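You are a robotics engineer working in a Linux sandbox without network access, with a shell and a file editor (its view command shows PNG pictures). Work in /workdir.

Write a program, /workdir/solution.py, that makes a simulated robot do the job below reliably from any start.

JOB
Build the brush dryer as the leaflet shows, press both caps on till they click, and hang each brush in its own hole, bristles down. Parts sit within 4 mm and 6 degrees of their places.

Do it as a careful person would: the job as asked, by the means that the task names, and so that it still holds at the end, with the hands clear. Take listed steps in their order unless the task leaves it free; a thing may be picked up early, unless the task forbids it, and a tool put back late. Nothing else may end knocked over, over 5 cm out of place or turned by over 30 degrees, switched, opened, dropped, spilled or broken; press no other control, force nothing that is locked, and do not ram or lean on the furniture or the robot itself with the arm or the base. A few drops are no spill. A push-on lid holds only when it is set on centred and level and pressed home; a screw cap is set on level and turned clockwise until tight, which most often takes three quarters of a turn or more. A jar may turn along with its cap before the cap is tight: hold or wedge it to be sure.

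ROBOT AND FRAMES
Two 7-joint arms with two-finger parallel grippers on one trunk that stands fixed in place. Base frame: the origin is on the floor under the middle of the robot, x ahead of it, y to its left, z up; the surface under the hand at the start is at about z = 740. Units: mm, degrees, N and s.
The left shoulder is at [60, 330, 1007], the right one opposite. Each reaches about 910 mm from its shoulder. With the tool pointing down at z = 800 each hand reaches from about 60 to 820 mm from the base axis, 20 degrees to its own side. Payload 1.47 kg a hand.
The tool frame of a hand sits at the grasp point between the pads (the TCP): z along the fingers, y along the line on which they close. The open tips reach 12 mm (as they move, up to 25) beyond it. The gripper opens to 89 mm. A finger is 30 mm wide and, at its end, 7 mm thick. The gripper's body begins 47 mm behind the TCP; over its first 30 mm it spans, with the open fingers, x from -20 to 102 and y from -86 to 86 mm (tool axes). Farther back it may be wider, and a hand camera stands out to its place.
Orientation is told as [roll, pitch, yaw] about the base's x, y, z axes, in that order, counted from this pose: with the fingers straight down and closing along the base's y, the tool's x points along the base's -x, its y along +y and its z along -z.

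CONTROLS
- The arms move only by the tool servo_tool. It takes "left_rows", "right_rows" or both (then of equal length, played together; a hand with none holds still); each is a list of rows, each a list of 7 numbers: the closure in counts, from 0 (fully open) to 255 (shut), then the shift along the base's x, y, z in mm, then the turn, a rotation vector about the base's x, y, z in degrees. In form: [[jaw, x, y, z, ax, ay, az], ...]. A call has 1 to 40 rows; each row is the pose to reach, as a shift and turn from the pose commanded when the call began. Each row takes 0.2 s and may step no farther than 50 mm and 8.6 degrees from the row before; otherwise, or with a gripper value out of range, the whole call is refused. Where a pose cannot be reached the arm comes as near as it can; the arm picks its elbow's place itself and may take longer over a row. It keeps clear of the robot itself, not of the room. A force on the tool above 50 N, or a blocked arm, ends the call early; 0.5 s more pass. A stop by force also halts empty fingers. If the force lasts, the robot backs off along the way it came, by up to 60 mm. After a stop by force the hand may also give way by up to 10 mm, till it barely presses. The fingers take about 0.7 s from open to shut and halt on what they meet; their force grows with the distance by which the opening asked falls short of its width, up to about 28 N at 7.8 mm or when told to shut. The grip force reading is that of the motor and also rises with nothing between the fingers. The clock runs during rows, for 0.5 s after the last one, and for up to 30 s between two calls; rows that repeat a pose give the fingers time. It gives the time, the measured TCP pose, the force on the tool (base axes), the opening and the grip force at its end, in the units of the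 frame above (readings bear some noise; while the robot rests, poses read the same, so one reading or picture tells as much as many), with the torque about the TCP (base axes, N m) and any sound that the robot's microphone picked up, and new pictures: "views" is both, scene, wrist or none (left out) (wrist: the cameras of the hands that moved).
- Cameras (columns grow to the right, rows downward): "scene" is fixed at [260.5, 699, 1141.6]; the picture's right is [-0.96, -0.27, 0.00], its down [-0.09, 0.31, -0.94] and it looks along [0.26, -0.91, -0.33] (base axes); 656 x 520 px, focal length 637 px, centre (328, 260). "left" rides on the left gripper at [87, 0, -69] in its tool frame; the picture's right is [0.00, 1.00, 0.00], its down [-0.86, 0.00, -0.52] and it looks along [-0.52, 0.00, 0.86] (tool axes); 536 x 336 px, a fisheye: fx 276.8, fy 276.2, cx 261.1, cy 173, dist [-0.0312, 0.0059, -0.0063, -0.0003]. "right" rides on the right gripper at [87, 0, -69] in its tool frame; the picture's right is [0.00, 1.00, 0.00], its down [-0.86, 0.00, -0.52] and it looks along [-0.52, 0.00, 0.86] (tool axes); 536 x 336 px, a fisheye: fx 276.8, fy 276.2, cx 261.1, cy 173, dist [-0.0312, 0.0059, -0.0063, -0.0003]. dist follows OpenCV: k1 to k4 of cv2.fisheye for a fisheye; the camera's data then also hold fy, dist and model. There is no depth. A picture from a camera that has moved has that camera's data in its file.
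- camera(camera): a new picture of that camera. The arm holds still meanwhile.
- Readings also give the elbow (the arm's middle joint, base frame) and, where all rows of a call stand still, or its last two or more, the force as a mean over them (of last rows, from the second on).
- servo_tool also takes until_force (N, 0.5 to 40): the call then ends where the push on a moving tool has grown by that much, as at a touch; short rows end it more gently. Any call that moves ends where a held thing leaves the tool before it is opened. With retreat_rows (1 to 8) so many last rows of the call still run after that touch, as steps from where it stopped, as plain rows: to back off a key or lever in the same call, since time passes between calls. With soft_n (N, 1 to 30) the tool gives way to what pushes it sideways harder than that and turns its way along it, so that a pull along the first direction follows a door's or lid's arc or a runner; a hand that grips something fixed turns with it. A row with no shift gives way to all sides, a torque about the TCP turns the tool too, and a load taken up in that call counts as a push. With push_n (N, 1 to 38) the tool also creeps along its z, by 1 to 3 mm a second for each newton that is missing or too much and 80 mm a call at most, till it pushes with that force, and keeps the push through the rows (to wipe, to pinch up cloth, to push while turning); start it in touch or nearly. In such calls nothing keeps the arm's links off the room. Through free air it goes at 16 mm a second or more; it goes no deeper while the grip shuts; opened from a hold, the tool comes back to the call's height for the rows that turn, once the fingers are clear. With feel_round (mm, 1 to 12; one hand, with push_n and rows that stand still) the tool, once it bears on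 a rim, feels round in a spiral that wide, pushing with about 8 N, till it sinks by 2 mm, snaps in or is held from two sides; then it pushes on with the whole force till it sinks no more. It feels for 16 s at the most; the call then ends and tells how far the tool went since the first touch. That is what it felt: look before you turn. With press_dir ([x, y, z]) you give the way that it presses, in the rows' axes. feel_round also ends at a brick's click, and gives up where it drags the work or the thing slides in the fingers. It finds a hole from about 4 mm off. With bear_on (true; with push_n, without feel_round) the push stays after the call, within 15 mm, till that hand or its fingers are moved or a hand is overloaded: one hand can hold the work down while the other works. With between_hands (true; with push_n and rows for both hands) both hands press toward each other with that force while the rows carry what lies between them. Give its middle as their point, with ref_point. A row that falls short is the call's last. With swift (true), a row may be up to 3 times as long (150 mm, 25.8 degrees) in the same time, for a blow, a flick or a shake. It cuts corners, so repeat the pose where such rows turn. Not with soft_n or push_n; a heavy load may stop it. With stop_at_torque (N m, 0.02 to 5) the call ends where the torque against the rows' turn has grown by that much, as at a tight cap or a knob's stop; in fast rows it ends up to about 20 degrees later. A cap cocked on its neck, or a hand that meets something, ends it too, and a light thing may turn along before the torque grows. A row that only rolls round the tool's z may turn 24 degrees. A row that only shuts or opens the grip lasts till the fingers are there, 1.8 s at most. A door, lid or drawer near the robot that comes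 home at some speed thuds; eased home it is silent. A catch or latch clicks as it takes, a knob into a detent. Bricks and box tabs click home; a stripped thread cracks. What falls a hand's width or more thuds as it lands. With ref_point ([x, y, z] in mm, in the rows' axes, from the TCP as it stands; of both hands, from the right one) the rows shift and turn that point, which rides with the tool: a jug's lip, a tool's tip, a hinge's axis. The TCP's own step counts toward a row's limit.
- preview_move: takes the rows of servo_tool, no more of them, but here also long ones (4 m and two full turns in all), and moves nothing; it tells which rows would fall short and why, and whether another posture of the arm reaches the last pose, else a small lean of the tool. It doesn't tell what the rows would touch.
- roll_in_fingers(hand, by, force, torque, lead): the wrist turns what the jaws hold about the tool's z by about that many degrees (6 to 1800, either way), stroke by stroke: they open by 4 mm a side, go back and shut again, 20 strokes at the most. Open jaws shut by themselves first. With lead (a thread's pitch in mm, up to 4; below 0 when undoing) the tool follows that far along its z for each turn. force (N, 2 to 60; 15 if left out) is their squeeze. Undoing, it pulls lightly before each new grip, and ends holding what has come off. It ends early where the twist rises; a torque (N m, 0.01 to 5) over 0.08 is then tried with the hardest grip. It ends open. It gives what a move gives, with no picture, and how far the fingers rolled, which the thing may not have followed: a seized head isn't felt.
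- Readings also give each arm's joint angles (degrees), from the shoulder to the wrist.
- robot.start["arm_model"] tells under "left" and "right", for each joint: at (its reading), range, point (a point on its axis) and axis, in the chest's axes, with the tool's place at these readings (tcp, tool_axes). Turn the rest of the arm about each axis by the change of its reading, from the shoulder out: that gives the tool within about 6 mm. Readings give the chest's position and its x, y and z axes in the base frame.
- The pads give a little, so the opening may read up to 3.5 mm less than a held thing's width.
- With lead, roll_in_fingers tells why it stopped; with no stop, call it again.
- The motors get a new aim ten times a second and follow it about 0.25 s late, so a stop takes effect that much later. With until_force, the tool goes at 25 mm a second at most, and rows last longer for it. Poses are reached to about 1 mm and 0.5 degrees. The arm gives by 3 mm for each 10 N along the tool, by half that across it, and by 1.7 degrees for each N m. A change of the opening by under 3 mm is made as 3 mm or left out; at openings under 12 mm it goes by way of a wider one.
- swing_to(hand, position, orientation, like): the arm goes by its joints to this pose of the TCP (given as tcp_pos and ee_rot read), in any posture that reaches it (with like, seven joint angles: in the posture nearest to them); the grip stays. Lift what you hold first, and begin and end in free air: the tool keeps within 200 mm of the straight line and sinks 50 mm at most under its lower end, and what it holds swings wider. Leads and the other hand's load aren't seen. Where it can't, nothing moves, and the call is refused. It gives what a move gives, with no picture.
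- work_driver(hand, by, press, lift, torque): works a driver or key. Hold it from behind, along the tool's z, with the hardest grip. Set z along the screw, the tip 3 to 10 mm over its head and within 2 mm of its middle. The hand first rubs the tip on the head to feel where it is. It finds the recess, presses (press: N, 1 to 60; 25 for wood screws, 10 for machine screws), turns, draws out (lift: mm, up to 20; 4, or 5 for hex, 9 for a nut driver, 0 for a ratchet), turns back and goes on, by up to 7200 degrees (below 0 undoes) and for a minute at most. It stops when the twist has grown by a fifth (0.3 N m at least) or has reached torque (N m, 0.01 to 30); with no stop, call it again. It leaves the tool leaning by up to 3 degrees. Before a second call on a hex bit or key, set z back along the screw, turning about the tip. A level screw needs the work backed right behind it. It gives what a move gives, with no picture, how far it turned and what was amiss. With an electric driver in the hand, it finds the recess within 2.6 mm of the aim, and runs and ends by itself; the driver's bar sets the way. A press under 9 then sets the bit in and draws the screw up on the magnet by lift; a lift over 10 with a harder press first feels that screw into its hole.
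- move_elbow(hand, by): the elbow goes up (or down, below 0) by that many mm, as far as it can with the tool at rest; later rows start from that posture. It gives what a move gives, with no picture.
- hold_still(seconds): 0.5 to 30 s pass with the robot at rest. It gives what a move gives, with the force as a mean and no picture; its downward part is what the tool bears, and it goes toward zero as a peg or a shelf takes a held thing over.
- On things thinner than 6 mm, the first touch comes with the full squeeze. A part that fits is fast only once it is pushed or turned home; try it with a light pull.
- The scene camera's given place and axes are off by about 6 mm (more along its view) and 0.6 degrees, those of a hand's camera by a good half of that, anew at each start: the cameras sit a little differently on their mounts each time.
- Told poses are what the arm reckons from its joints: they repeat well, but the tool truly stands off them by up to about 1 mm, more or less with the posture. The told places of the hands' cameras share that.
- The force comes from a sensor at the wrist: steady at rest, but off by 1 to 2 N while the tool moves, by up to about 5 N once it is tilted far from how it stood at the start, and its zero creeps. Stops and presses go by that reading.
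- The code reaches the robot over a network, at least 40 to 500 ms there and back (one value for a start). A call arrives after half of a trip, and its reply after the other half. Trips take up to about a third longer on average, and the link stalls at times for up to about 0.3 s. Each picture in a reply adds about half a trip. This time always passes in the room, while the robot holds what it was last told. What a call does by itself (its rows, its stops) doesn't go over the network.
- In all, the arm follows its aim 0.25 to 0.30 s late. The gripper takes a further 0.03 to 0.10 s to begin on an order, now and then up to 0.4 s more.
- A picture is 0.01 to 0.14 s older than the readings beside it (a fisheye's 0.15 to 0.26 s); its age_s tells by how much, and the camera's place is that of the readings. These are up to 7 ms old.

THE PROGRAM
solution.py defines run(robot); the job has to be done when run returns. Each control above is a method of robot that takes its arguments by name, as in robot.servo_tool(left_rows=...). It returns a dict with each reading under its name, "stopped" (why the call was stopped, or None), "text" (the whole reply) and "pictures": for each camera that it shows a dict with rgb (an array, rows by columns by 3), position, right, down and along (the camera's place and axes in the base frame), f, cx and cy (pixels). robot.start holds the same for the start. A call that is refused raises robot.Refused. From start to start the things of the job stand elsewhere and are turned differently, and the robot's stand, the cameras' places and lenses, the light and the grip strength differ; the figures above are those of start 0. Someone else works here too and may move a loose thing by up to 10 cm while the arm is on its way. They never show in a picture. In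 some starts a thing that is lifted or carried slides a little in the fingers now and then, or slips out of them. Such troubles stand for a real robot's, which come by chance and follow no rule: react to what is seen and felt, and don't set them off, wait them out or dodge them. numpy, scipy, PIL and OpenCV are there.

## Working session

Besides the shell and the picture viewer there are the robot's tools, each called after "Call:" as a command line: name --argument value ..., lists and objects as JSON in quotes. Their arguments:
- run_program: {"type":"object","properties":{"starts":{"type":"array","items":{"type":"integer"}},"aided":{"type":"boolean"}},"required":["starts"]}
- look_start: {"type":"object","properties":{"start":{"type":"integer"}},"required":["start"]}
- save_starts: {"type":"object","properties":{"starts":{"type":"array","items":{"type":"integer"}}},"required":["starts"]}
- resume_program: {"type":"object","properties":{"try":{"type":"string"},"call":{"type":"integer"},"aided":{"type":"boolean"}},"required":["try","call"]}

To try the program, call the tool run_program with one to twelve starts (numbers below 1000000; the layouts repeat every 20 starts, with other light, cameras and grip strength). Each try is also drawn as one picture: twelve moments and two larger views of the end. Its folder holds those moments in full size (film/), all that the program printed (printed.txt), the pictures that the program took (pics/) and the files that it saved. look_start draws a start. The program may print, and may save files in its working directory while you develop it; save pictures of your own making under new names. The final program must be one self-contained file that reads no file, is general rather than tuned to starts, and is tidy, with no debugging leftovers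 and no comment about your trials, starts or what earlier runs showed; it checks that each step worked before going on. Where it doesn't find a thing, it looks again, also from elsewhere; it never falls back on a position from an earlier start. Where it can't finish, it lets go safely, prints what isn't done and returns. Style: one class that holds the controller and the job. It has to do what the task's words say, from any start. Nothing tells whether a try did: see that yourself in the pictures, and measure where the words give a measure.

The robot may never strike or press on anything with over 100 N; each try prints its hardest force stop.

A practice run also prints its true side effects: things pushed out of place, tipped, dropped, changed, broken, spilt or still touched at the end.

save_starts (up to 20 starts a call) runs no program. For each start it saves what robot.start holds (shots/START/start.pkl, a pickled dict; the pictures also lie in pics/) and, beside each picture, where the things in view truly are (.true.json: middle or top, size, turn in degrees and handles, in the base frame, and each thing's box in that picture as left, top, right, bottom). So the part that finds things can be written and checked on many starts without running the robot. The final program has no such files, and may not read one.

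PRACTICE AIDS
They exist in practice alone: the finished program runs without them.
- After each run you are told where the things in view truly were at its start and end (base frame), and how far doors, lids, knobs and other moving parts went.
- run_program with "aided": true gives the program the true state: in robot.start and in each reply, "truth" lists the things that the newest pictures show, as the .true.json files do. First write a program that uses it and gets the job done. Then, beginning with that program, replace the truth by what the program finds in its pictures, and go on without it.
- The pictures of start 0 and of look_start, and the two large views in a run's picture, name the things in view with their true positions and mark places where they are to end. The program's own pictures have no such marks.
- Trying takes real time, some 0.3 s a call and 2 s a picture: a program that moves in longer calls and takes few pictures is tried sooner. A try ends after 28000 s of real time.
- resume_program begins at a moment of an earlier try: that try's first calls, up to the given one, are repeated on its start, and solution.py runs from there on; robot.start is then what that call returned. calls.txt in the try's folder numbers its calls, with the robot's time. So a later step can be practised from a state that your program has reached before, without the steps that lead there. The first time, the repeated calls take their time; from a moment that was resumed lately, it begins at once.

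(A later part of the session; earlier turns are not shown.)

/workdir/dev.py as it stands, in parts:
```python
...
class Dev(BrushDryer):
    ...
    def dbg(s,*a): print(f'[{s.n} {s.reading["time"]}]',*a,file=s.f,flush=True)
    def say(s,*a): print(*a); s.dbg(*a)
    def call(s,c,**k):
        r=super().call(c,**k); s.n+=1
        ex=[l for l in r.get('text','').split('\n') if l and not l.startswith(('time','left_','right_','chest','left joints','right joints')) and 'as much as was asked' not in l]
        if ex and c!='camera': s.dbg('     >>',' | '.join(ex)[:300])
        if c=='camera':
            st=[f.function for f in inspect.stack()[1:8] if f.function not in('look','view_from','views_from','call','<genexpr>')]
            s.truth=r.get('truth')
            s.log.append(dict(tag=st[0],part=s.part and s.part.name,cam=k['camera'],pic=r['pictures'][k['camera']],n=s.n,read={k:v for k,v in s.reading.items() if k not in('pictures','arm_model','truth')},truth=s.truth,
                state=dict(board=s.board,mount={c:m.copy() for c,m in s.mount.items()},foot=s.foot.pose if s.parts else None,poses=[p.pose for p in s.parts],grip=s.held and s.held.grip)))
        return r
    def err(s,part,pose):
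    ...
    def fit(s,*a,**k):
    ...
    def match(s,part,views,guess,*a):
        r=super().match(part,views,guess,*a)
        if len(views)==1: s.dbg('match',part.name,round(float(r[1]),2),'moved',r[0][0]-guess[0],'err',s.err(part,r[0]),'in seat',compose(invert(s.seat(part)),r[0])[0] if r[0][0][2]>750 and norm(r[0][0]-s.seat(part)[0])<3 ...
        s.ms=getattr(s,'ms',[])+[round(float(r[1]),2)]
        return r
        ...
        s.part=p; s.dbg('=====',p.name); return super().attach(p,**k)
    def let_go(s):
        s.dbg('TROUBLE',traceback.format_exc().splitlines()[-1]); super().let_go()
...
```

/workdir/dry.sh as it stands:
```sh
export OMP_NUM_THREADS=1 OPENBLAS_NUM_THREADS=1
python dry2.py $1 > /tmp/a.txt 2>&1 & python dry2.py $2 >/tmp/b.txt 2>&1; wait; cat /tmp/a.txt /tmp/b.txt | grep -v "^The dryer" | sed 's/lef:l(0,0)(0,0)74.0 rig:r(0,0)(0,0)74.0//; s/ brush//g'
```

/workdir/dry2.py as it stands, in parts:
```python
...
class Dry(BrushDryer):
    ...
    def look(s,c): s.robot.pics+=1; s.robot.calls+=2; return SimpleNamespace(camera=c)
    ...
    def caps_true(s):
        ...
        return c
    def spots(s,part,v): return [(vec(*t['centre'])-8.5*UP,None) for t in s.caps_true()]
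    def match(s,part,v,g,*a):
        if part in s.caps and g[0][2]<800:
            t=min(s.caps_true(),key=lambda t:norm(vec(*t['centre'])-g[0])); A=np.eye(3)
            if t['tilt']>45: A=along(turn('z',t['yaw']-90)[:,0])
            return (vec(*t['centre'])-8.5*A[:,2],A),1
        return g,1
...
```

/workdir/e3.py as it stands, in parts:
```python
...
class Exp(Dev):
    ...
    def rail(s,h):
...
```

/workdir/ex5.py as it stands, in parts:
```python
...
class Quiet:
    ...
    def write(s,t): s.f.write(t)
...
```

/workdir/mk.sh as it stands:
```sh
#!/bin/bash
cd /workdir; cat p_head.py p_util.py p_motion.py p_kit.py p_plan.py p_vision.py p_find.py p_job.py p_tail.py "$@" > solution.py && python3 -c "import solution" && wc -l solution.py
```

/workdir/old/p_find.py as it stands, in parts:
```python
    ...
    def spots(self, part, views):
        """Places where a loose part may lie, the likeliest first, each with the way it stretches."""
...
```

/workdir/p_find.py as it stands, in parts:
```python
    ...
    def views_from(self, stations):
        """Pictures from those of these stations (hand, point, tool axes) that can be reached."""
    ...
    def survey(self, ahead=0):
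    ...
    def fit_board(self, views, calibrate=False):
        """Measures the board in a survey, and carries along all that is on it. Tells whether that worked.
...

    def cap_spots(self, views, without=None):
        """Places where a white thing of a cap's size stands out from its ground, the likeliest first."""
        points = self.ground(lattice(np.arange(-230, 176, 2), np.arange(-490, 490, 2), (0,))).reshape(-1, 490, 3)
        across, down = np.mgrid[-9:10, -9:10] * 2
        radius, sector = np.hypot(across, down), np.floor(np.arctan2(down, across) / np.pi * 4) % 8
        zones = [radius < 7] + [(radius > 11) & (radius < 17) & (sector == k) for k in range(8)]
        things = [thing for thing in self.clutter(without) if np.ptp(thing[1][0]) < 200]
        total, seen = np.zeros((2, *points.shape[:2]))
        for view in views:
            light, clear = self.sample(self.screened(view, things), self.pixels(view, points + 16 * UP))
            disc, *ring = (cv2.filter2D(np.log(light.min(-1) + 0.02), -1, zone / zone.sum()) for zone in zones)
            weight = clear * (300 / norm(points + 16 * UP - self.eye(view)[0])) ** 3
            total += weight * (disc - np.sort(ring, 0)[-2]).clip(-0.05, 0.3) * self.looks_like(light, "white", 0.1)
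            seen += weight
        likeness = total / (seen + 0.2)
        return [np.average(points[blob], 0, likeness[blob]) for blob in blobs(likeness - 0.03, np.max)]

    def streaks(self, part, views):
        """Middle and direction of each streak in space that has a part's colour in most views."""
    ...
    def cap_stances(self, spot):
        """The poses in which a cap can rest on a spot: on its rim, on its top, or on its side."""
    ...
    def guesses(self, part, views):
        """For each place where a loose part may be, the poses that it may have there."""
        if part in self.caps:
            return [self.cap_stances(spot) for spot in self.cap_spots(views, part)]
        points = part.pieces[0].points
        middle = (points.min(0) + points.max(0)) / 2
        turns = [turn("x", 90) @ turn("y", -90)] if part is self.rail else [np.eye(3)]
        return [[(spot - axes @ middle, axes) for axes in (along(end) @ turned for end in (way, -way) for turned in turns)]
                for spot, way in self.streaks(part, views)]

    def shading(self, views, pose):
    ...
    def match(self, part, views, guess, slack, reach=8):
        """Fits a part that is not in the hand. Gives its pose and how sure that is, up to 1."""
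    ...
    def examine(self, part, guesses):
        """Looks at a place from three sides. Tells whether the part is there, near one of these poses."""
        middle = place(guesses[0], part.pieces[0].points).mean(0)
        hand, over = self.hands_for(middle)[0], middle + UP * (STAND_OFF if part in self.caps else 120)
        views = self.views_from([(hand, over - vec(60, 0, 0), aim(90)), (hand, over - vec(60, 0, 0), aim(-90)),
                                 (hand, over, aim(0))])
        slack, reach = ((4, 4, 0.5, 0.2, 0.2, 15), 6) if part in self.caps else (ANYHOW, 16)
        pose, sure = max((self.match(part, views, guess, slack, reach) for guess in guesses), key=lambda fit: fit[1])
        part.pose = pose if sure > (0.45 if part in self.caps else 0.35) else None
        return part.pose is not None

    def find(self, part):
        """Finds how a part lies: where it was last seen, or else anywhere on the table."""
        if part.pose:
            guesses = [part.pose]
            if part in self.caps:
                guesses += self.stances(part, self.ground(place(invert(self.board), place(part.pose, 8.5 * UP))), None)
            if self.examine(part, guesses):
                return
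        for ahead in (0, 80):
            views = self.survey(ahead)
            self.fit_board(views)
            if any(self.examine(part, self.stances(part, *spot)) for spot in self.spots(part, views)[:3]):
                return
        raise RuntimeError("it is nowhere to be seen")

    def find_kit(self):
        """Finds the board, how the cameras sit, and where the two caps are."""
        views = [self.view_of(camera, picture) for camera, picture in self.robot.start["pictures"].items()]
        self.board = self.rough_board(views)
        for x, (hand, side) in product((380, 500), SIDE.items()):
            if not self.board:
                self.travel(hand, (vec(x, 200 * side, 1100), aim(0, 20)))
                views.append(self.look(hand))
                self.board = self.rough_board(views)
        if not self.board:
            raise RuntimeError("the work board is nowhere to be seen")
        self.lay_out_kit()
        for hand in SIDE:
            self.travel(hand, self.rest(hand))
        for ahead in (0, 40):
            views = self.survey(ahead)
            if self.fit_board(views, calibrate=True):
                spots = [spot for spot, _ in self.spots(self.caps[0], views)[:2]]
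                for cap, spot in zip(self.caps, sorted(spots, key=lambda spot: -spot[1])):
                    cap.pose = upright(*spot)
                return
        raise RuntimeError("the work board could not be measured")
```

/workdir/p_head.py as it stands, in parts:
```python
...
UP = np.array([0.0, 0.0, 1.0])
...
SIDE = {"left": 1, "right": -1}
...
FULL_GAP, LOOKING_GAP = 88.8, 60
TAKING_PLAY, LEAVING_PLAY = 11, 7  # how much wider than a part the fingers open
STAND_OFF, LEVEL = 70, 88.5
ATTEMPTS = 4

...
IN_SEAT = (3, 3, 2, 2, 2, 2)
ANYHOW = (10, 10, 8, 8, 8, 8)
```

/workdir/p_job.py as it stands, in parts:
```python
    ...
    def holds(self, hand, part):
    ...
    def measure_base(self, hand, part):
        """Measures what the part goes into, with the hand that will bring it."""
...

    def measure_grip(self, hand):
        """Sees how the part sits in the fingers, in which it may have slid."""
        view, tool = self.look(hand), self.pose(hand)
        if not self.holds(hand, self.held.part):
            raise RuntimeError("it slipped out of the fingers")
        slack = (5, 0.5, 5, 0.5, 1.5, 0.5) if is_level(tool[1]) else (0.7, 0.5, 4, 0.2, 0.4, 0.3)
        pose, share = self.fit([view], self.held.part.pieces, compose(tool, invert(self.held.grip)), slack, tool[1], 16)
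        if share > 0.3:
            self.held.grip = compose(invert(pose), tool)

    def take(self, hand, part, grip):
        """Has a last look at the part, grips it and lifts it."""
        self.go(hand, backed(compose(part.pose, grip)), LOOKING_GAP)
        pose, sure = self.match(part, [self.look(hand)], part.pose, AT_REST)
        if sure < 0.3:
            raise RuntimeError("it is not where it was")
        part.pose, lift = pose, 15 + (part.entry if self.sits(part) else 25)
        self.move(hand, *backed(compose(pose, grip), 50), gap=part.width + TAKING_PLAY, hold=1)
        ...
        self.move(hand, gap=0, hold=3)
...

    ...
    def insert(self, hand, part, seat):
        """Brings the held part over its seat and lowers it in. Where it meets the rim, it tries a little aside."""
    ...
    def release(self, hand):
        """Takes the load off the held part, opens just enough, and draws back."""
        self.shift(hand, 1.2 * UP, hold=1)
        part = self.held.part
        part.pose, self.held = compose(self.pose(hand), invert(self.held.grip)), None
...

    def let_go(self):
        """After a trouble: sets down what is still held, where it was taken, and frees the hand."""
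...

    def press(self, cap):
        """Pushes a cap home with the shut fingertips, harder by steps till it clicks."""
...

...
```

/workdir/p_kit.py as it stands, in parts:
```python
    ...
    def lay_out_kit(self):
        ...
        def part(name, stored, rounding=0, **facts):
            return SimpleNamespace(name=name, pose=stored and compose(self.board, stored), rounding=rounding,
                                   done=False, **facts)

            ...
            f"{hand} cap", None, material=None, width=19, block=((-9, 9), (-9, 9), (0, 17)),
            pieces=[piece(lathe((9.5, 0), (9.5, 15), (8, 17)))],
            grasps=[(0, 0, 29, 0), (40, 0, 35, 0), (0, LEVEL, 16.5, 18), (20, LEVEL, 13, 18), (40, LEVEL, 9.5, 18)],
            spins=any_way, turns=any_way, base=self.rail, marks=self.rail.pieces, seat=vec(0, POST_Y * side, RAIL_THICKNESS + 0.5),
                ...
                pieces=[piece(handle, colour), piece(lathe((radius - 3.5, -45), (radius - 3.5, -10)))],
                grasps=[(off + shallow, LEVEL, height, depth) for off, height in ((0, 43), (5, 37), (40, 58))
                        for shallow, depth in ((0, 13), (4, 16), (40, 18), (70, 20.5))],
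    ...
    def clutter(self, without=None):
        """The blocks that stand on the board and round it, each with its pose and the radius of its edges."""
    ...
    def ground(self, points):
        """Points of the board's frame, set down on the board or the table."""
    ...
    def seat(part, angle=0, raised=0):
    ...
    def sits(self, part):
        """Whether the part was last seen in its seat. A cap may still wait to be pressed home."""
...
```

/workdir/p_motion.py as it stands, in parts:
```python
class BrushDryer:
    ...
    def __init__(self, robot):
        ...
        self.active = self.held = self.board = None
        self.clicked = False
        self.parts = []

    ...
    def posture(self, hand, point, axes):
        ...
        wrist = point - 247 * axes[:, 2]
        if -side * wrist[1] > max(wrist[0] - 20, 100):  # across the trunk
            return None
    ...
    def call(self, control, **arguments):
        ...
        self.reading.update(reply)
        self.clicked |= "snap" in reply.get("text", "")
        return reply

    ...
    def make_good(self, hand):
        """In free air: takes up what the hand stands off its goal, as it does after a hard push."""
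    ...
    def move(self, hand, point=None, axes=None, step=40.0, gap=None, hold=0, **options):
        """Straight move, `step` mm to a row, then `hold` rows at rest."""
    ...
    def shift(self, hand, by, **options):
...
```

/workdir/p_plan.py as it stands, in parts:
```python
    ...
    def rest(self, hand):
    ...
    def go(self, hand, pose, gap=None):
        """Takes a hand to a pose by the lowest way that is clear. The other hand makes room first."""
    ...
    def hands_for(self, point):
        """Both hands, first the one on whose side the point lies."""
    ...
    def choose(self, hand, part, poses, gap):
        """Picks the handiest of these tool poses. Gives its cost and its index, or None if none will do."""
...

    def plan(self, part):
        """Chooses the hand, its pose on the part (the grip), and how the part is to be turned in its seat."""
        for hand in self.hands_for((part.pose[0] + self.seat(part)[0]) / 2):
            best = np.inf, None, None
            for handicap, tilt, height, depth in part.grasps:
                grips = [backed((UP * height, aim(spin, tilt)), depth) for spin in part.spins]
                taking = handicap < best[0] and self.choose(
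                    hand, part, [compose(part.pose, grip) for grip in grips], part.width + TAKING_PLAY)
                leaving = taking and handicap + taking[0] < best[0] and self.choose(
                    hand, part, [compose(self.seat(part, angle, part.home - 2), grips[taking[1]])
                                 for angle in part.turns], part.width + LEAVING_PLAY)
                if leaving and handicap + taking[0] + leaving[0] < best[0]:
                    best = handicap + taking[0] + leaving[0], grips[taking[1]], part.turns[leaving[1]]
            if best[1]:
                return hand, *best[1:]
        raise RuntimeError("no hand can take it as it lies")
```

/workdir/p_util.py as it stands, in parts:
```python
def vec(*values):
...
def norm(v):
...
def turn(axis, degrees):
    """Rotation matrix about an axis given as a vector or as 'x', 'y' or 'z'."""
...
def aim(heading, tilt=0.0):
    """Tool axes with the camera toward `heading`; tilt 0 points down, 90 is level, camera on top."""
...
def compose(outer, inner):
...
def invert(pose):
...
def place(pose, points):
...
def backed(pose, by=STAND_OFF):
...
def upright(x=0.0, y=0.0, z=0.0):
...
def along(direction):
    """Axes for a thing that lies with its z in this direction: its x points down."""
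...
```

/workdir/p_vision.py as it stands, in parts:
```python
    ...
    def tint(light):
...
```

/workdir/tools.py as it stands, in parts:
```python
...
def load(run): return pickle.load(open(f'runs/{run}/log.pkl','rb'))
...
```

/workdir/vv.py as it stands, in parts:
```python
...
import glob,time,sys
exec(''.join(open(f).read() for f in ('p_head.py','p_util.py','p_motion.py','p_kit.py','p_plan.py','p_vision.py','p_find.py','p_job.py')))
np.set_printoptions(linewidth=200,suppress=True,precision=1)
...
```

```bash
cd /workdir && cat > ed.py <<'E'
def sub(f,a,b):
    s=open(f).read(); assert s.count(a)==1,(f,a,s.count(a)); open(f,'w').write(s.replace(a,b))
def cut(f,a,b,new):
    s=open(f).read(); i=s.index(a); j=s.index(b,i) if b else len(s); open(f,'w').write(s[:i]+new+s[j:])
E
python3 - <<'E'
from ed import *
sub('p_kit.py','(9.5, 15), (8, 17))','(9.5, 15), (7.3, 17))')
sub('p_kit.py','''grasps=[(0, 0, 29, 0), (40, 0, 35, 0), (0, LEVEL, 16.5, 18), (20, LEVEL, 13, 18), (40, LEVEL, 9.5, 18)],''',
'''grasps=[(0, 0, 29, 0), (40, 0, 35, 0), (60, 35, 13.5, 20),
                    (0, LEVEL, 16.5, 18), (20, LEVEL, 13, 18), (40, LEVEL, 9.5, 18)],''')
sub('p_kit.py','done=False, **facts','done=False, attempts=0, **facts')
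sub('p_kit.py','((0, 43), (5, 37), (40, 58))','((0, 43), (5, 37), (40, 58), (80, 78), (80, 22))')
sub('p_head.py','ATTEMPTS = 4','ATTEMPTS = 5')
sub('p_motion.py','''        self.clicked = False
''','''        self.heard = {"snap": 0, "pop": 0}
''')
sub('p_motion.py','''        self.clicked |= "snap" in reply.get("text", "")
''','''        for sound in self.heard:
            self.heard[sound] += sound in reply.get("text", "")
''')
sub('p_plan.py','''        for hand in self.hands_for((part.pose[0] + self.seat(part)[0]) / 2):''',
'''        hands = self.hands_for((part.pose[0] + self.seat(part)[0]) / 2)
        for hand in hands[::-1] if part.attempts > 3 else hands:''')
sub('p_find.py','''        hand, over = self.hands_for(middle)[0], middle + UP * (STAND_OFF if part in self.caps else 120)
''','''        hand, over = self.hands_for(middle)[0], middle + UP * (STAND_OFF if part in self.caps else 120)
        part.pose = guesses[0]
''')
sub('p_find.py','''        return [[(spot - axes @ middle, axes) for axes in (along(end) @ turned for end in (way, -way) for turned in turns)]
                for spot, way in self.streaks(part, views)]
''','''        return ([self.fit(views, part.pieces, (spot - axes @ middle, axes), ANYHOW, reach=12)[0]
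                 for axes in (along(end) @ turned for end in (way, -way) for turned in turns)]
                for spot, way in self.streaks(part, views))
''')
cut('p_find.py','    def find(self','    def find_kit','''    def find(self, part):
        """Finds how a part lies: where it was last seen, in its seat, or anywhere. Tells whether that worked."""
        if part.pose:
            guesses = [part.pose]
            if part in self.caps and not self.sits(part):
                guesses += self.cap_stances(self.ground(place(invert(self.board), place(part.pose, 8.5 * UP))))
            if self.examine(part, guesses):
                return True
        for ahead in (0, 80, -50):
            views = self.survey(ahead)
            self.fit_board(views)
            if any(self.examine(part, guesses) for guesses in self.guesses(part, views)):
                return True
        return False

''')
sub('p_find.py','''            return [self.cap_stances(spot) for spot in self.cap_spots(views, part)]
''','''            seated = self.match(part, views, self.seat(part), IN_SEAT)[1] > 0.4
            return [[self.seat(part)]] * int(seated) + [self.cap_stances(spot) for spot in self.cap_spots(views)]
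''')
sub('p_find.py','def cap_spots(self, views, without=None)','def cap_spots(self, views)')
sub('p_find.py','self.clutter(without) if np.ptp','self.clutter() if np.ptp')
sub('p_find.py','spots = [spot for spot, _ in self.spots(self.caps[0], views)[:2]]','spots = self.cap_spots(views)[:2]')
cut('p_job.py','    def measure_grip','    def take','''    def measure_grip(self, hand):
        """Sees how the part sits in the fingers, in which it may have slid."""
        view, tool, part = self.look(hand), self.pose(hand), self.held.part
        if not self.holds(hand, part):
            raise RuntimeError("it slipped out of the fingers")
        expected = compose(tool, invert(self.held.grip))
        slack = (5, 0.5, 5, 0.5, 1.5, 0.5) if tool[1][2, 2] > -0.95 else (0.7, 0.5, 4, 0.2, 0.4, 0.3)
        pose, share = self.fit([view], part.pieces, expected, slack, tool[1], 16)
        slid = norm(pose[0] - expected[0])
        if share > 0.3:  # a small difference is as likely the picture's error as a slide
            self.held.grip = compose(invert((pose[0] if slid > 2.5 else (pose[0] + expected[0]) / 2, pose[1])), tool)
        if part in self.caps and (slid > 3.5 or share <= 0.3):
            raise RuntimeError("it has slid too far in the fingers")

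''')
sub('p_job.py','''        """Takes the load off the held part, opens just enough, and draws back."""
        self.shift(hand, 1.2 * UP, hold=1)
''','''        """Opens just enough to free the held part, and draws back."""
''')
cut('p_job.py','    def press',None,'''    def caps_home(self):
        return self.heard["snap"] - self.heard["pop"]

    def press(self, cap):
        """Pushes a cap down with the shut fingertips, harder by steps till it clicks."""
        poses = [compose((cap.pose[0] + 17 * UP, aim(heading, tilt)), upright(13 * (tilt > 0), 0, -25))
                 for tilt in (0, 35) for heading in cap.turns]
        for hand in self.hands_for(cap.pose[0]):
            choice = self.choose(hand, cap, poses, 0)
            if choice:
                break
        else:
            raise RuntimeError("there is no room to press it")
        point, axes = poses[choice[1]]
        over, snaps = (point + 12 * UP, axes), self.heard["snap"]
        self.go(hand, backed(over, 15), gap=0)
        self.move(hand, *over, step=10, hold=2)
        if not self.shift(hand, -25 * UP, step=2, until_force=4):
            raise RuntimeError("the fingers did not meet it")
        for force in (15, 23, 31, 38, 38):
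            if self.heard["snap"] == snaps:
                self.move(hand, hold=7, push_n=force, press_dir=[0, 0, -1])
        self.move(hand, *backed(over, 50), step=30)
        self.make_good(hand)

    # ------------------------------------------------------------------ the job

    def calm_view(self, hand):
        """Waits till the dryer, which sways easily, shows at rest in two pictures, and gives the second."""
        for _ in range(80):
            views = self.look(hand), self.look(hand)
            before, after = (self.tint(cv2.GaussianBlur(view.light, (0, 0), 2)) for view in views)
            if np.sum((norm(after - before) > 0.12) & (views[1].clear > 0)) < 30:
                return views[1]
            self.call("hold_still", seconds=12)
        raise RuntimeError("the dryer does not come to rest")

    def seen_in_seat(self, part, views):
        pose, sure = max((self.match(part, [view], part.pose, IN_SEAT) for view in views), key=lambda fit: fit[1])
        if sure > 0.3:
            part.pose = pose
        return sure > 0.3 and self.sits(part)

    def confirm(self, part):
        """Looks whether the part from which the hand has just drawn back is in its seat."""
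        self.move(self.active, gap=LOOKING_GAP)
        if not self.seen_in_seat(part, [self.calm_view(self.active)]):
            raise RuntimeError("it is not seen in its seat")

    def attach(self, part):
        """One attempt to get a part into its seat, from wherever it is."""
        if (part.attempts > 1 or part in self.caps) and not self.find(part):
            part.attempts = ATTEMPTS
            raise RuntimeError("it is nowhere to be seen")
        if not self.sits(part):
            hand, grip, angle = self.plan(part)
            self.measure_base(hand, part)
            self.take(hand, part, grip)
            self.insert(hand, part, self.seat(part, angle))
            self.release(hand)
            self.confirm(part)
        others = sum(cap.done for cap in self.caps)
        if part in self.caps and self.caps_home() <= others:
            self.press(part)
            self.confirm(part)
            if self.caps_home() <= others:
                raise RuntimeError("it did not click")
        part.done = True

    def inspect(self):
        """Looks the dryer over from both sides, and presses on a cap that has come loose."""
        views = self.views_from(
            (hand, place(self.rail.pose, vec(-70, 125 * side, 80)), aim(-15 * side, 50)) for hand, side in SIDE.items())
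        for part in (self.rail, *self.caps, *self.brushes):
            if part.done and not self.seen_in_seat(part, views):
                print(f"{part.name}: it is no longer seen in its seat")
                part.done = False
        for cap in self.caps:
            if cap.done and self.caps_home() < sum(cap.done for cap in self.caps):
                self.press(cap)
                self.confirm(cap)

    def next_part(self):
        """The first part still to do. Only a brush can be passed over."""
        for part in self.parts:
            if not part.done and part.attempts < ATTEMPTS:
                return part
            if not part.done and part not in self.brushes:
                break
        return None

    def build(self):
        while part := self.next_part():
            pops = self.heard["pop"]
            part.attempts += 1
            for step in (lambda: self.attach(part), self.inspect):
                try:
                    step()
                except RuntimeError as trouble:
                    print(f"{part.name}: {trouble}")
                    self.let_go()
                if not self.rail.done or self.heard["pop"] == pops and self.next_part():
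                    break

    def run(self):
        try:
            self.find_kit()
            self.build()
        except RuntimeError as trouble:
            print(trouble)
        if self.active:
            with suppress(RuntimeError):
                self.go(self.active, self.rest(self.active), FULL_GAP)
        left = [part.name for part in self.parts if not part.done] if self.parts else ["the whole dryer"]
        if not left and self.caps_home() < 2:
            left = ["pressing a loose cap home"]
        print("Not done: " + ", ".join(left) if left else "The dryer is built and all brushes hang in it.")
''')
E
grep -h ">>" runs/024_*/full.txt | grep -o "heard: [a-z, ]*" | sort | uniq -c; python3 - <<'E'
import pickle
L=pickle.load(open('/workdir/runs/024_start8/log.pkl','rb')); print(L[20]['read']['text'][:900]); print([k for k in L[20]['read']])
E
python3 --version
```

```text
      1 heard: pop
     21 heard: snap
      3 heard: thud
      1 heard: thud 
taken
['stopped', 'text', 'time', 'left_tcp_pos', 'left_ee_rot', 'left_contact_force', 'left_wrist_torque', 'left_finger_gap', 'left_gripper_force', 'left_joint angles', 'left_elbow', 'right_tcp_pos', 'right_ee_rot', 'right_contact_force', 'right_wrist_torque', 'right_finger_gap', 'right_gripper_force', 'right_joint angles', 'right_elbow', 'chest position', 'chest axes', 'left_mean force', 'right_mean force', "left joints allow a turn about the tool's z of", 'taken', "right joints allow a turn about the tool's z of", 'stopped in row 12 (left hand)', 'stopped in row 12 (right hand)']
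Python 3.13.15
```

```bash
cd /workdir && python3 - <<'E'
from ed import *
sub('p_motion.py','''        self.heard = {"snap": 0, "pop": 0}
''','''        self.caps_home = 0  # counted by ear: a cap snaps on and pops off
''')
sub('p_motion.py','''        for sound in self.heard:
            self.heard[sound] += sound in reply.get("text", "")
''','''        self.caps_home += ("snap" in reply.get("text", "")) - ("pop" in reply.get("text", ""))
''')
sub('p_job.py','''    def caps_home(self):
        return self.heard["snap"] - self.heard["pop"]

''','')
sub('p_job.py','''over, snaps = (point + 12 * UP, axes), self.heard["snap"]''','''over, before = (point + 12 * UP, axes), self.caps_home''')
sub('p_job.py','''if self.heard["snap"] == snaps:''','''if self.caps_home == before:''')
cut('p_job.py','    def attach','    def inspect','''    def caps_done(self):
        return sum(cap.done for cap in self.caps)

    def attach(self, part):
        """One attempt to get a part into its seat, from wherever it is."""
        if (part.attempts > 1 or part in self.caps) and not self.find(part):
            part.attempts = ATTEMPTS
            raise RuntimeError("it is nowhere to be seen")
        if not self.sits(part):
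            hand, grip, angle = self.plan(part)
            self.measure_base(hand, part)
            self.take(hand, part, grip)
            self.caps_home = min(self.caps_home, self.caps_done())
            self.insert(hand, part, self.seat(part, angle))
            self.release(hand)
            self.confirm(part)
        if part in self.caps and self.caps_home <= self.caps_done():
            self.press(part)
            if self.caps_home <= self.caps_done():
                raise RuntimeError("it did not click")
        part.done = True

''')
sub('p_job.py','''        self.make_good(hand)
''','''        self.make_good(hand)
        self.confirm(cap)
''')
sub('p_job.py','''            if cap.done and self.caps_home() < sum(cap.done for cap in self.caps):
                self.press(cap)
                self.confirm(cap)
''','''            if cap.done and self.caps_home < self.caps_done():
                self.press(cap)
''')
cut('p_job.py','    def build','    def run','''    def attempt(self, name, step, *arguments):
        try:
            step(*arguments)
        except RuntimeError as trouble:
            print(f"{name}: {trouble}")
            self.let_go()

    def build(self):
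        while part := self.next_part():
            part.attempts += 1
            self.attempt(part.name, self.attach, part)
            if self.rail.done and (self.caps_home < self.caps_done() or not self.next_part()):
                self.attempt("inspection", self.inspect)

''')
sub('p_job.py','self.caps_home() < 2','self.caps_home < len(self.caps)')
sub('dry2.py','''    def spots(s,part,v): return [(vec(*t['centre'])-8.5*UP,None) for t in s.caps_true()]''','''    def cap_spots(s,v): return [vec(*t['centre'])-8.5*UP for t in s.caps_true()]
    def calm_view(s,h): return s.look(h)''')
sub('dry2.py',"A=along(turn('z',t['yaw']-90)[:,0])","A=along(vec(-1,0,0))")
sub('dev.py','''    def let_go(s):''','''    def calm_view(s,h):
        t=s.reading['time']; n=len(s.log); r=super().calm_view(h)
        if len(s.log)>n+2: s.say('RATTLE',s.part.name,round(s.reading['time']-t))
        return r
    def seen_in_seat(s,p,v):
        s.ms=[]; s.quiet=len(v)>1; r=super().seen_in_seat(p,v); s.quiet=False
        if len(v)>1: s.dbg('inspect',p.name,r,s.ms,compose(invert(s.seat(p)),p.pose)[0],s.err(p,p.pose))
        return r
    def let_go(s):''')
sub('dev.py',"if len(views)==1: s.dbg","if len(views)==1 and not getattr(s,'quiet',0): s.dbg")
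sub('dev.py',"('look','view_from','views_from','call','<genexpr>')","('look','view_from','views_from','call','<genexpr>','calm_view')")
sub('dev.py',"inspect.stack()[1:8]","inspect.stack()[1:10]")
E
./mk.sh && time bash dry.sh "0 1 2 3 4 5 6 7 8 9" "10 11 12 13 14 15 16 17 18 19"
```

```text
1022 solution.py
0 [518. -55.] elbow y -292 (left cap) dq 4 (teal) margin 4 j7 (yellow) clear 6 (right cap) top 1006 (teal) calls 432 pics 64 cpu 14
    rai:r(90,0)(90,0)20/0 lef:l(0,0)(0,0)29/0 rig:r(-25,0)(0,0)29/0 pin:r(0,5)(-5,88)43/13 bla:l(0,2)(10,88)43/16 tea:l(0,20)(10,88)43/16 red:r(0,2)(5,88)43/16 pur:l(0,2)(5,88)43/16 yel:r(0,20)(0,88)43/16
1 [468. -55.] elbow y -367 (left cap) dq 5 (right cap) margin 4 j7 (yellow) clear 7 (rail) top 1006 (teal) calls 434 pics 64 cpu 14
    rai:r(90,0)(90,0)20/0 lef:l(0,0)(0,0)29/0 rig:r(0,0)(0,0)29/0 pin:r(0,5)(-5,88)43/13 bla:l(0,2)(10,88)43/16 tea:l(0,20)(10,88)43/16 red:r(0,2)(5,88)43/16 pur:l(0,2)(5,88)43/16 yel:r(0,20)(0,88)43/16
2 [568.  45.] elbow y -457 (start) dq 6 (left cap) margin 4 j7 (left cap) clear 8 (rail) top 989 (teal) calls 457 pics 64 cpu 14
    rai:l(-90,0)(-90,0)20/0 lef:l(180,2)(5,88)17/18 rig:r(0,0)(0,0)29/0 pin:r(0,5)(-5,88)43/13 bla:l(0,2)(10,88)43/16 tea:l(0,20)(10,88)43/16 red:r(0,2)(5,88)43/16 pur:l(0,2)(5,88)43/16 yel:r(0,20)(0,88)43/16
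3 [568.  -5.] elbow y -491 (start) dq 4 (purple) margin 8 j7 (yellow) clear 8 (rail) top 988 (teal) calls 443 pics 64 cpu 14
    rai:r(90,0)(90,0)20/0 lef:l(0,0)(0,0)29/0 rig:r(0,0)(0,0)29/0 pin:r(0,5)(-5,88)43/13 bla:l(0,2)(10,88)43/16 tea:l(0,20)(10,88)43/16 red:r(0,2)(5,88)43/16 pur:l(0,2)(5,88)43/16 yel:r(0,20)(0,88)43/16
4 [468. -55.] elbow y -432 (start) dq 5 (teal) margin 4 j7 (yellow) clear 7 (rail) top 1006 (teal) calls 432 pics 64 cpu 14
    rai:r(90,0)(90,0)20/0 lef:l(0,0)(0,0)29/0 rig:r(0,0)(0,0)29/0 pin:r(0,5)(-5,89)43/13 bla:l(0,2)(10,88)43/16 tea:l(0,20)(10,88)43/16 red:r(0,2)(5,88)43/16 pur:l(0,2)(5,88)43/16 yel:r(0,20)(0,88)43/16
5 [ 618. -105.] elbow y -239 (yellow) dq 8 (left cap) margin 3 j7 (yellow) clear 9 (rail) top 987 (teal) calls 452 pics 64 cpu 14
    rai:r(90,0)(90,0)20/0 lef:l(0,0)(0,0)29/0 rig:r(0,0)(0,0)29/0 pin:r(0,5)(-5,88)43/13 bla:l(0,2)(10,88)43/16 tea:l(0,20)(10,88)43/16 red:r(0,2)(5,88)43/16 pur:l(0,2)(5,88)43/16 yel:r(0,20)(0,88)43/16
6 [518.  45.] elbow y -479 (start) dq 4 (purple) margin 11 j7 (yellow) clear 9 (rail) top 988 (teal) calls 440 pics 64 cpu 14
    rai:l(-90,0)(-90,0)20/0 lef:l(85,0)(0,0)29/0 rig:r(0,0)(0,0)29/0 pin:r(0,5)(-5,88)43/13 bla:l(0,2)(10,88)43/16 tea:l(0,20)(10,88)43/16 red:r(0,2)(5,88)43/16 pur:l(0,2)(5,88)43/16 yel:r(0,20)(0,88)43/16
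7 [418.  95.] elbow y -482 (start) dq 5 (purple) margin 7 j7 (black) clear 7 (rail) top 1009 (teal) calls 421 pics 63 cpu 14
    rai:l(-90,0)(-90,0)20/0 lef:l(0,0)(0,0)29/0 rig:r(0,0)(0,0)29/0 pin:r(0,5)(10,88)43/13 bla:l(0,2)(10,88)43/16 tea:l(0,20)(10,88)43/16 red:r(0,2)(5,88)43/16 pur:l(0,2)(5,88)43/16 yel:r(0,20)(0,88)43/16
8 [518. -55.] elbow y -432 (start) dq 4 (right cap) margin 4 j7 (yellow) clear 9 (rail) top 1006 (teal) calls 432 pics 64 cpu 14
    rai:r(90,0)(90,0)20/0 lef:l(0,0)(0,0)29/0 rig:r(0,0)(0,0)29/0 pin:r(0,5)(-5,88)43/13 bla:l(0,2)(10,88)43/16 tea:l(0,20)(10,88)43/16 red:r(0,2)(5,88)43/16 pur:l(0,2)(5,88)43/16 yel:r(0,20)(0,88)43/16
9 [568.  45.] elbow y -476 (start) dq 6 (left cap) margin 4 j7 (left cap) clear 8 (rail) top 989 (teal) calls 452 pics 64 cpu 15
    rai:l(-90,0)(-90,0)20/0 lef:l(180,2)(5,88)17/18 rig:r(0,0)(0,0)29/0 pin:r(0,5)(-5,88)43/13 bla:l(0,2)(10,88)43/16 tea:l(0,20)(10,88)43/16 red:r(0,2)(5,88)43/16 pur:l(0,2)(5,88)43/16 yel:r(0,20)(0,88)43/16
10 [568.  -5.] elbow y -436 (start) dq 4 (purple) margin 8 j7 (yellow) clear 8 (rail) top 988 (teal) calls 445 pics 64 cpu 15
    rai:r(90,0)(90,0)20/0 lef:l(0,0)(0,0)29/0 rig:r(0,0)(0,0)29/0 pin:r(0,5)(-5,88)43/13 bla:l(0,2)(10,88)43/16 tea:l(0,20)(10,88)43/16 red:r(0,2)(5,88)43/16 pur:l(0,2)(5,88)43/16 yel:r(0,20)(0,88)43/16
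11 [468. -55.] elbow y -428 (start) dq 5 (teal) margin 4 j7 (yellow) clear 7 (rail) top 1006 (teal) calls 432 pics 64 cpu 14
    rai:r(90,0)(90,0)20/0 lef:l(0,0)(0,0)29/0 rig:r(0,0)(0,0)29/0 pin:r(0,5)(-5,88)43/13 bla:l(0,2)(10,88)43/16 tea:l(0,20)(10,88)43/16 red:r(0,2)(5,88)43/16 pur:l(0,2)(5,88)43/16 yel:r(0,20)(0,88)43/16
12 [518. -55.] elbow y -400 (start) dq 4 (teal) margin 4 j7 (yellow) clear 9 (rail) top 1006 (teal) calls 437 pics 64 cpu 14
    rai:r(90,0)(90,0)20/0 lef:l(0,0)(0,0)29/0 rig:r(0,0)(0,0)29/0 pin:r(0,5)(-5,88)43/13 bla:l(0,2)(10,88)43/16 tea:l(0,20)(10,88)43/16 red:r(0,2)(5,88)43/16 pur:l(0,2)(5,88)43/16 yel:r(0,20)(0,88)43/16
13 [518.  95.] elbow y -496 (start) dq 4 (left cap) margin 9 j7 (black) clear 9 (rail) top 989 (teal) calls 431 pics 64 cpu 14
    rai:l(-90,0)(-90,0)20/0 lef:l(0,0)(0,0)29/0 rig:r(0,0)(0,0)29/0 pin:r(0,5)(-5,88)43/13 bla:l(0,2)(10,88)43/16 tea:l(0,20)(10,88)43/16 red:r(0,2)(5,88)43/16 pur:l(0,2)(5,88)43/16 yel:r(0,20)(0,88)43/16
14 [468. -55.] elbow y -320 (left cap) dq 5 (teal) margin 4 j7 (yellow) clear 7 (rail) top 1006 (teal) calls 431 pics 64 cpu 14
    rai:r(90,0)(90,0)20/0 lef:l(0,0)(0,0)29/0 rig:r(0,0)(0,0)29/0 pin:r(0,5)(-5,88)43/13 bla:l(0,2)(10,88)43/16 tea:l(0,20)(10,88)43/16 red:r(0,2)(5,88)43/16 pur:l(0,2)(5,88)43/16 yel:r(0,20)(0,88)43/16
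15 [468.  -5.] elbow y -474 (start) dq 5 (teal) margin 7 j7 (yellow) clear 7 (rail) top 1006 (teal) calls 442 pics 64 cpu 14
    rai:r(90,0)(90,0)20/0 lef:r(5,0)(0,0)29/0 rig:r(0,0)(0,0)29/0 pin:r(0,5)(-5,88)43/13 bla:l(0,2)(10,88)43/16 tea:l(0,20)(10,88)43/16 red:r(0,2)(5,88)43/16 pur:l(0,2)(5,88)43/16 yel:r(0,20)(0,88)43/16
16 [518.  45.] elbow y -497 (start) dq 9 (left cap) margin 11 j7 (yellow) clear 9 (rail) top 988 (teal) calls 447 pics 64 cpu 16
    rai:l(-90,0)(-90,0)20/0 lef:r(0,35)(0,35)30/11 rig:r(0,0)(0,0)29/0 pin:r(0,5)(-5,88)43/13 bla:l(0,2)(10,88)43/16 tea:l(0,20)(10,88)43/16 red:r(0,2)(5,88)43/16 pur:l(0,2)(5,88)43/16 yel:r(0,20)(0,88)43/16
17 [468.  -5.] elbow y -450 (start) dq 5 (teal) margin 7 j7 (yellow) clear 7 (rail) top 1006 (teal) calls 439 pics 64 cpu 14
    rai:r(90,0)(90,0)20/0 lef:l(45,0)(0,0)29/0 rig:r(0,0)(0,0)29/0 pin:r(0,5)(-5,88)43/13 bla:l(0,2)(10,88)43/16 tea:l(0,20)(10,88)43/16 red:r(0,2)(5,88)43/16 pur:l(0,2)(5,88)43/16 yel:r(0,20)(0,88)43/16
18 [468.  -5.] elbow y -447 (start) dq 7 (right cap) margin 4 j7 (right cap) clear 7 (rail) top 1006 (teal) calls 444 pics 64 cpu 15
    rai:r(90,0)(90,0)20/0 lef:l(0,0)(0,0)29/0 rig:r(180,2)(-5,88)17/18 pin:r(0,5)(-5,88)43/13 bla:l(0,2)(10,88)43/16 tea:l(0,20)(10,88)43/16 red:r(0,2)(5,88)43/16 pur:l(0,2)(5,88)43/16 yel:r(0,20)(0,88)43/16
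19 [568.  45.] elbow y -469 (start) dq 4 (purple) margin 12 j7 (yellow) clear 8 (rail) top 989 (teal) calls 443 pics 64 cpu 14
    rai:l(-90,0)(-90,0)20/0 lef:l(0,0)(0,0)29/0 rig:r(0,0)(0,0)29/0 pin:r(0,5)(-5,88)43/13 bla:l(0,2)(10,88)43/16 tea:l(0,20)(10,88)43/16 red:r(0,2)(5,88)43/16 pur:l(0,2)(5,88)43/16 yel:r(0,20)(0,88)43/16
real	2m23.928s
user	4m43.401s
sys	0m0.210s
```

```bash
cd /workdir && python3 - <<'E'
from ed import *
sub('p_motion.py','max(wrist[0] - 20, 100)','max(wrist[0] - 40, 100)')
cut('p_plan.py','    def plan(self',None,'''    def plan(self, part):
        """Chooses the hand, its pose on the part (the grip), and how the part is to be turned in its seat."""
        hands = self.hands_for((part.pose[0] + self.seat(part)[0]) / 2)
        best, least = None, np.inf
        for (hand, farther), (handicap, tilt, height, depth) in product(
                zip(hands, (50, 0) if part.attempts > 3 else (0, 50)), part.grasps):
            cost = farther + handicap
            grips = [backed((UP * height, aim(spin, tilt)), depth) for spin in part.spins]
            taking = cost < least and self.choose(
                hand, part, [compose(part.pose, grip) for grip in grips], part.width + TAKING_PLAY)
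            leaving = taking and cost + taking[0] < least and self.choose(
                hand, part, [compose(self.seat(part, angle, part.home - 2), grips[taking[1]]) for angle in part.turns],
                part.width + LEAVING_PLAY)
            if leaving and cost + taking[0] + leaving[0] < least:
                best, least = (hand, grips[taking[1]], part.turns[leaving[1]]), cost + taking[0] + leaving[0]
        if not best:
            raise RuntimeError("no hand can take it as it lies")
        return best
''')
E
./mk.sh && bash dry.sh "7 13 5" "16 15 2" | grep rai
cat > x3.py <<'E'
class Exp(Dev):
    """dev only: lets parts fall during the carry, to test the recovery"""
    def key(s,p): return {'post':'square post','cap':'post cap','rail':'brush rail'}.get(p.name.split()[-1],p.name.split()[0])
    def take(s,h,p,g):
        if not hasattr(s,'rng'): s.rng=np.random.default_rng(int(abs(s.mount['left'][0])*1e6)+SEED); s.drops={}
        s.due=None; super().take(h,p,g)
        if s.drops.get(p.name,0)<LIMIT and s.rng.random()<CHANCE.get(p.name.split()[-1],0):
            s.due=int(s.rng.integers(0,7 if p in s.brushes else 4))
    def call(s,c,**k):
        if s.held and getattr(s,'due',None) is not None and c in('swing_to','servo_tool','hold_still'):
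            s.due-=1
            if s.due<0 or c=='hold_still':
                s.due=None; h=s.active; p=s.held.part; s.drops[p.name]=s.drops.get(p.name,0)+1; s.goal[h]=s.pose(h)
                at=compose(s.pose(h),invert(s.held.grip))[0]-s.board[0]
                s.move(h,gap=p.width+5,hold=6); s.move(h,gap=0,hold=3); s.fell=at
                raise RuntimeError(f'DROP from {at.round()}')
        return super().call(c,**k)
    def find(s,p):
        r=super().find(p)
        if getattr(s,'fell',None) is not None:
            T={}
            for e in s.log[-13:]:
                for t in e['truth'] or []:
                    if s.key(p) in t['name'] and all(q is p or not q.pose or norm(place(q.pose,np.mean(q.block,1))-vec(*t['centre']))>9 for q in s.parts): T[0]=t
            s.say('  lies',[((vec(*t['centre'])-s.board[0]).round(),t['yaw'],t['tilt']) for t in T.values()],'found' if r else 'LOST'); s.fell=None
        return r
    def lay_out_kit(s):
        super().lay_out_kit()
        if NOBRUSH:
            for p in s.brushes: p.attempts=99
E
(cat x3.py; echo "SEED=0; LIMIT=1; CHANCE=dict(post=.45,rail=.6,cap=.9); NOBRUSH=True") > xa.py; ./mk.sh dev.py xa.py
```

```text
1023 solution.py
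7 [418.  95.] elbow y -482 (start) dq 5 (purple) margin 7 j7 (black) clear 7 (rail) top 1009 (teal) calls 421 pics 63 cpu 14
    rai:l(-90,0)(-90,0)20/0 lef:l(0,0)(0,0)29/0 rig:r(0,0)(0,0)29/0 pin:r(0,5)(15,88)43/13 bla:l(0,2)(10,88)43/16 tea:l(0,20)(10,88)43/16 red:r(0,2)(5,88)43/16 pur:l(0,2)(5,88)43/16 yel:r(0,20)(0,88)43/16
13 [518.  95.] elbow y -496 (start) dq 4 (left cap) margin 9 j7 (black) clear 9 (rail) top 989 (teal) calls 431 pics 64 cpu 14
    rai:l(-90,0)(-90,0)20/0 lef:l(0,0)(0,0)29/0 rig:r(0,0)(0,0)29/0 pin:r(0,5)(0,88)43/13 bla:l(0,2)(10,88)43/16 tea:l(0,20)(10,88)43/16 red:r(0,2)(5,88)43/16 pur:l(0,2)(5,88)43/16 yel:r(0,20)(0,88)43/16
5 [ 618. -105.] elbow y -239 (yellow) dq 8 (left cap) margin 3 j7 (yellow) clear 9 (rail) top 987 (teal) calls 452 pics 64 cpu 14
    rai:r(90,0)(90,0)20/0 lef:l(0,0)(0,0)29/0 rig:r(0,0)(0,0)29/0 pin:r(0,5)(-5,88)43/13 bla:l(0,2)(10,88)43/16 tea:l(0,20)(10,88)43/16 red:r(0,2)(5,88)43/16 pur:l(0,2)(5,88)43/16 yel:r(0,20)(0,88)43/16
16 [518.  45.] elbow y -497 (start) dq 4 (purple) margin 11 j7 (yellow) clear 9 (rail) top 988 (teal) calls 443 pics 64 cpu 16
    rai:l(-90,0)(-90,0)20/0 lef:l(0,0)(0,0)29/0 rig:r(0,0)(0,0)29/0 pin:r(0,5)(-5,88)43/13 bla:l(0,2)(10,88)43/16 tea:l(0,20)(10,88)43/16 red:r(0,2)(5,88)43/16 pur:l(0,2)(5,88)43/16 yel:r(0,20)(0,88)43/16
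15 [468.  -5.] elbow y -474 (start) dq 5 (teal) margin 7 j7 (yellow) clear 7 (rail) top 1006 (teal) calls 442 pics 64 cpu 15
    rai:r(90,0)(90,0)20/0 lef:r(5,0)(0,0)29/0 rig:r(0,0)(0,0)29/0 pin:r(0,5)(-5,88)43/13 bla:l(0,2)(10,88)43/16 tea:l(0,20)(10,88)43/16 red:r(0,2)(5,88)43/16 pur:l(0,2)(5,88)43/16 yel:r(0,20)(0,88)43/16
2 [568.  45.] elbow y -457 (start) dq 6 (left cap) margin 4 j7 (left cap) clear 8 (rail) top 989 (teal) calls 457 pics 64 cpu 14
    rai:l(-90,0)(-90,0)20/0 lef:l(180,2)(5,88)17/18 rig:r(0,0)(0,0)29/0 pin:r(0,5)(-5,88)43/13 bla:l(0,2)(10,88)43/16 tea:l(0,20)(10,88)43/16 red:r(0,2)(5,88)43/16 pur:l(0,2)(5,88)43/16 yel:r(0,20)(0,88)43/16
1117 solution.py
```

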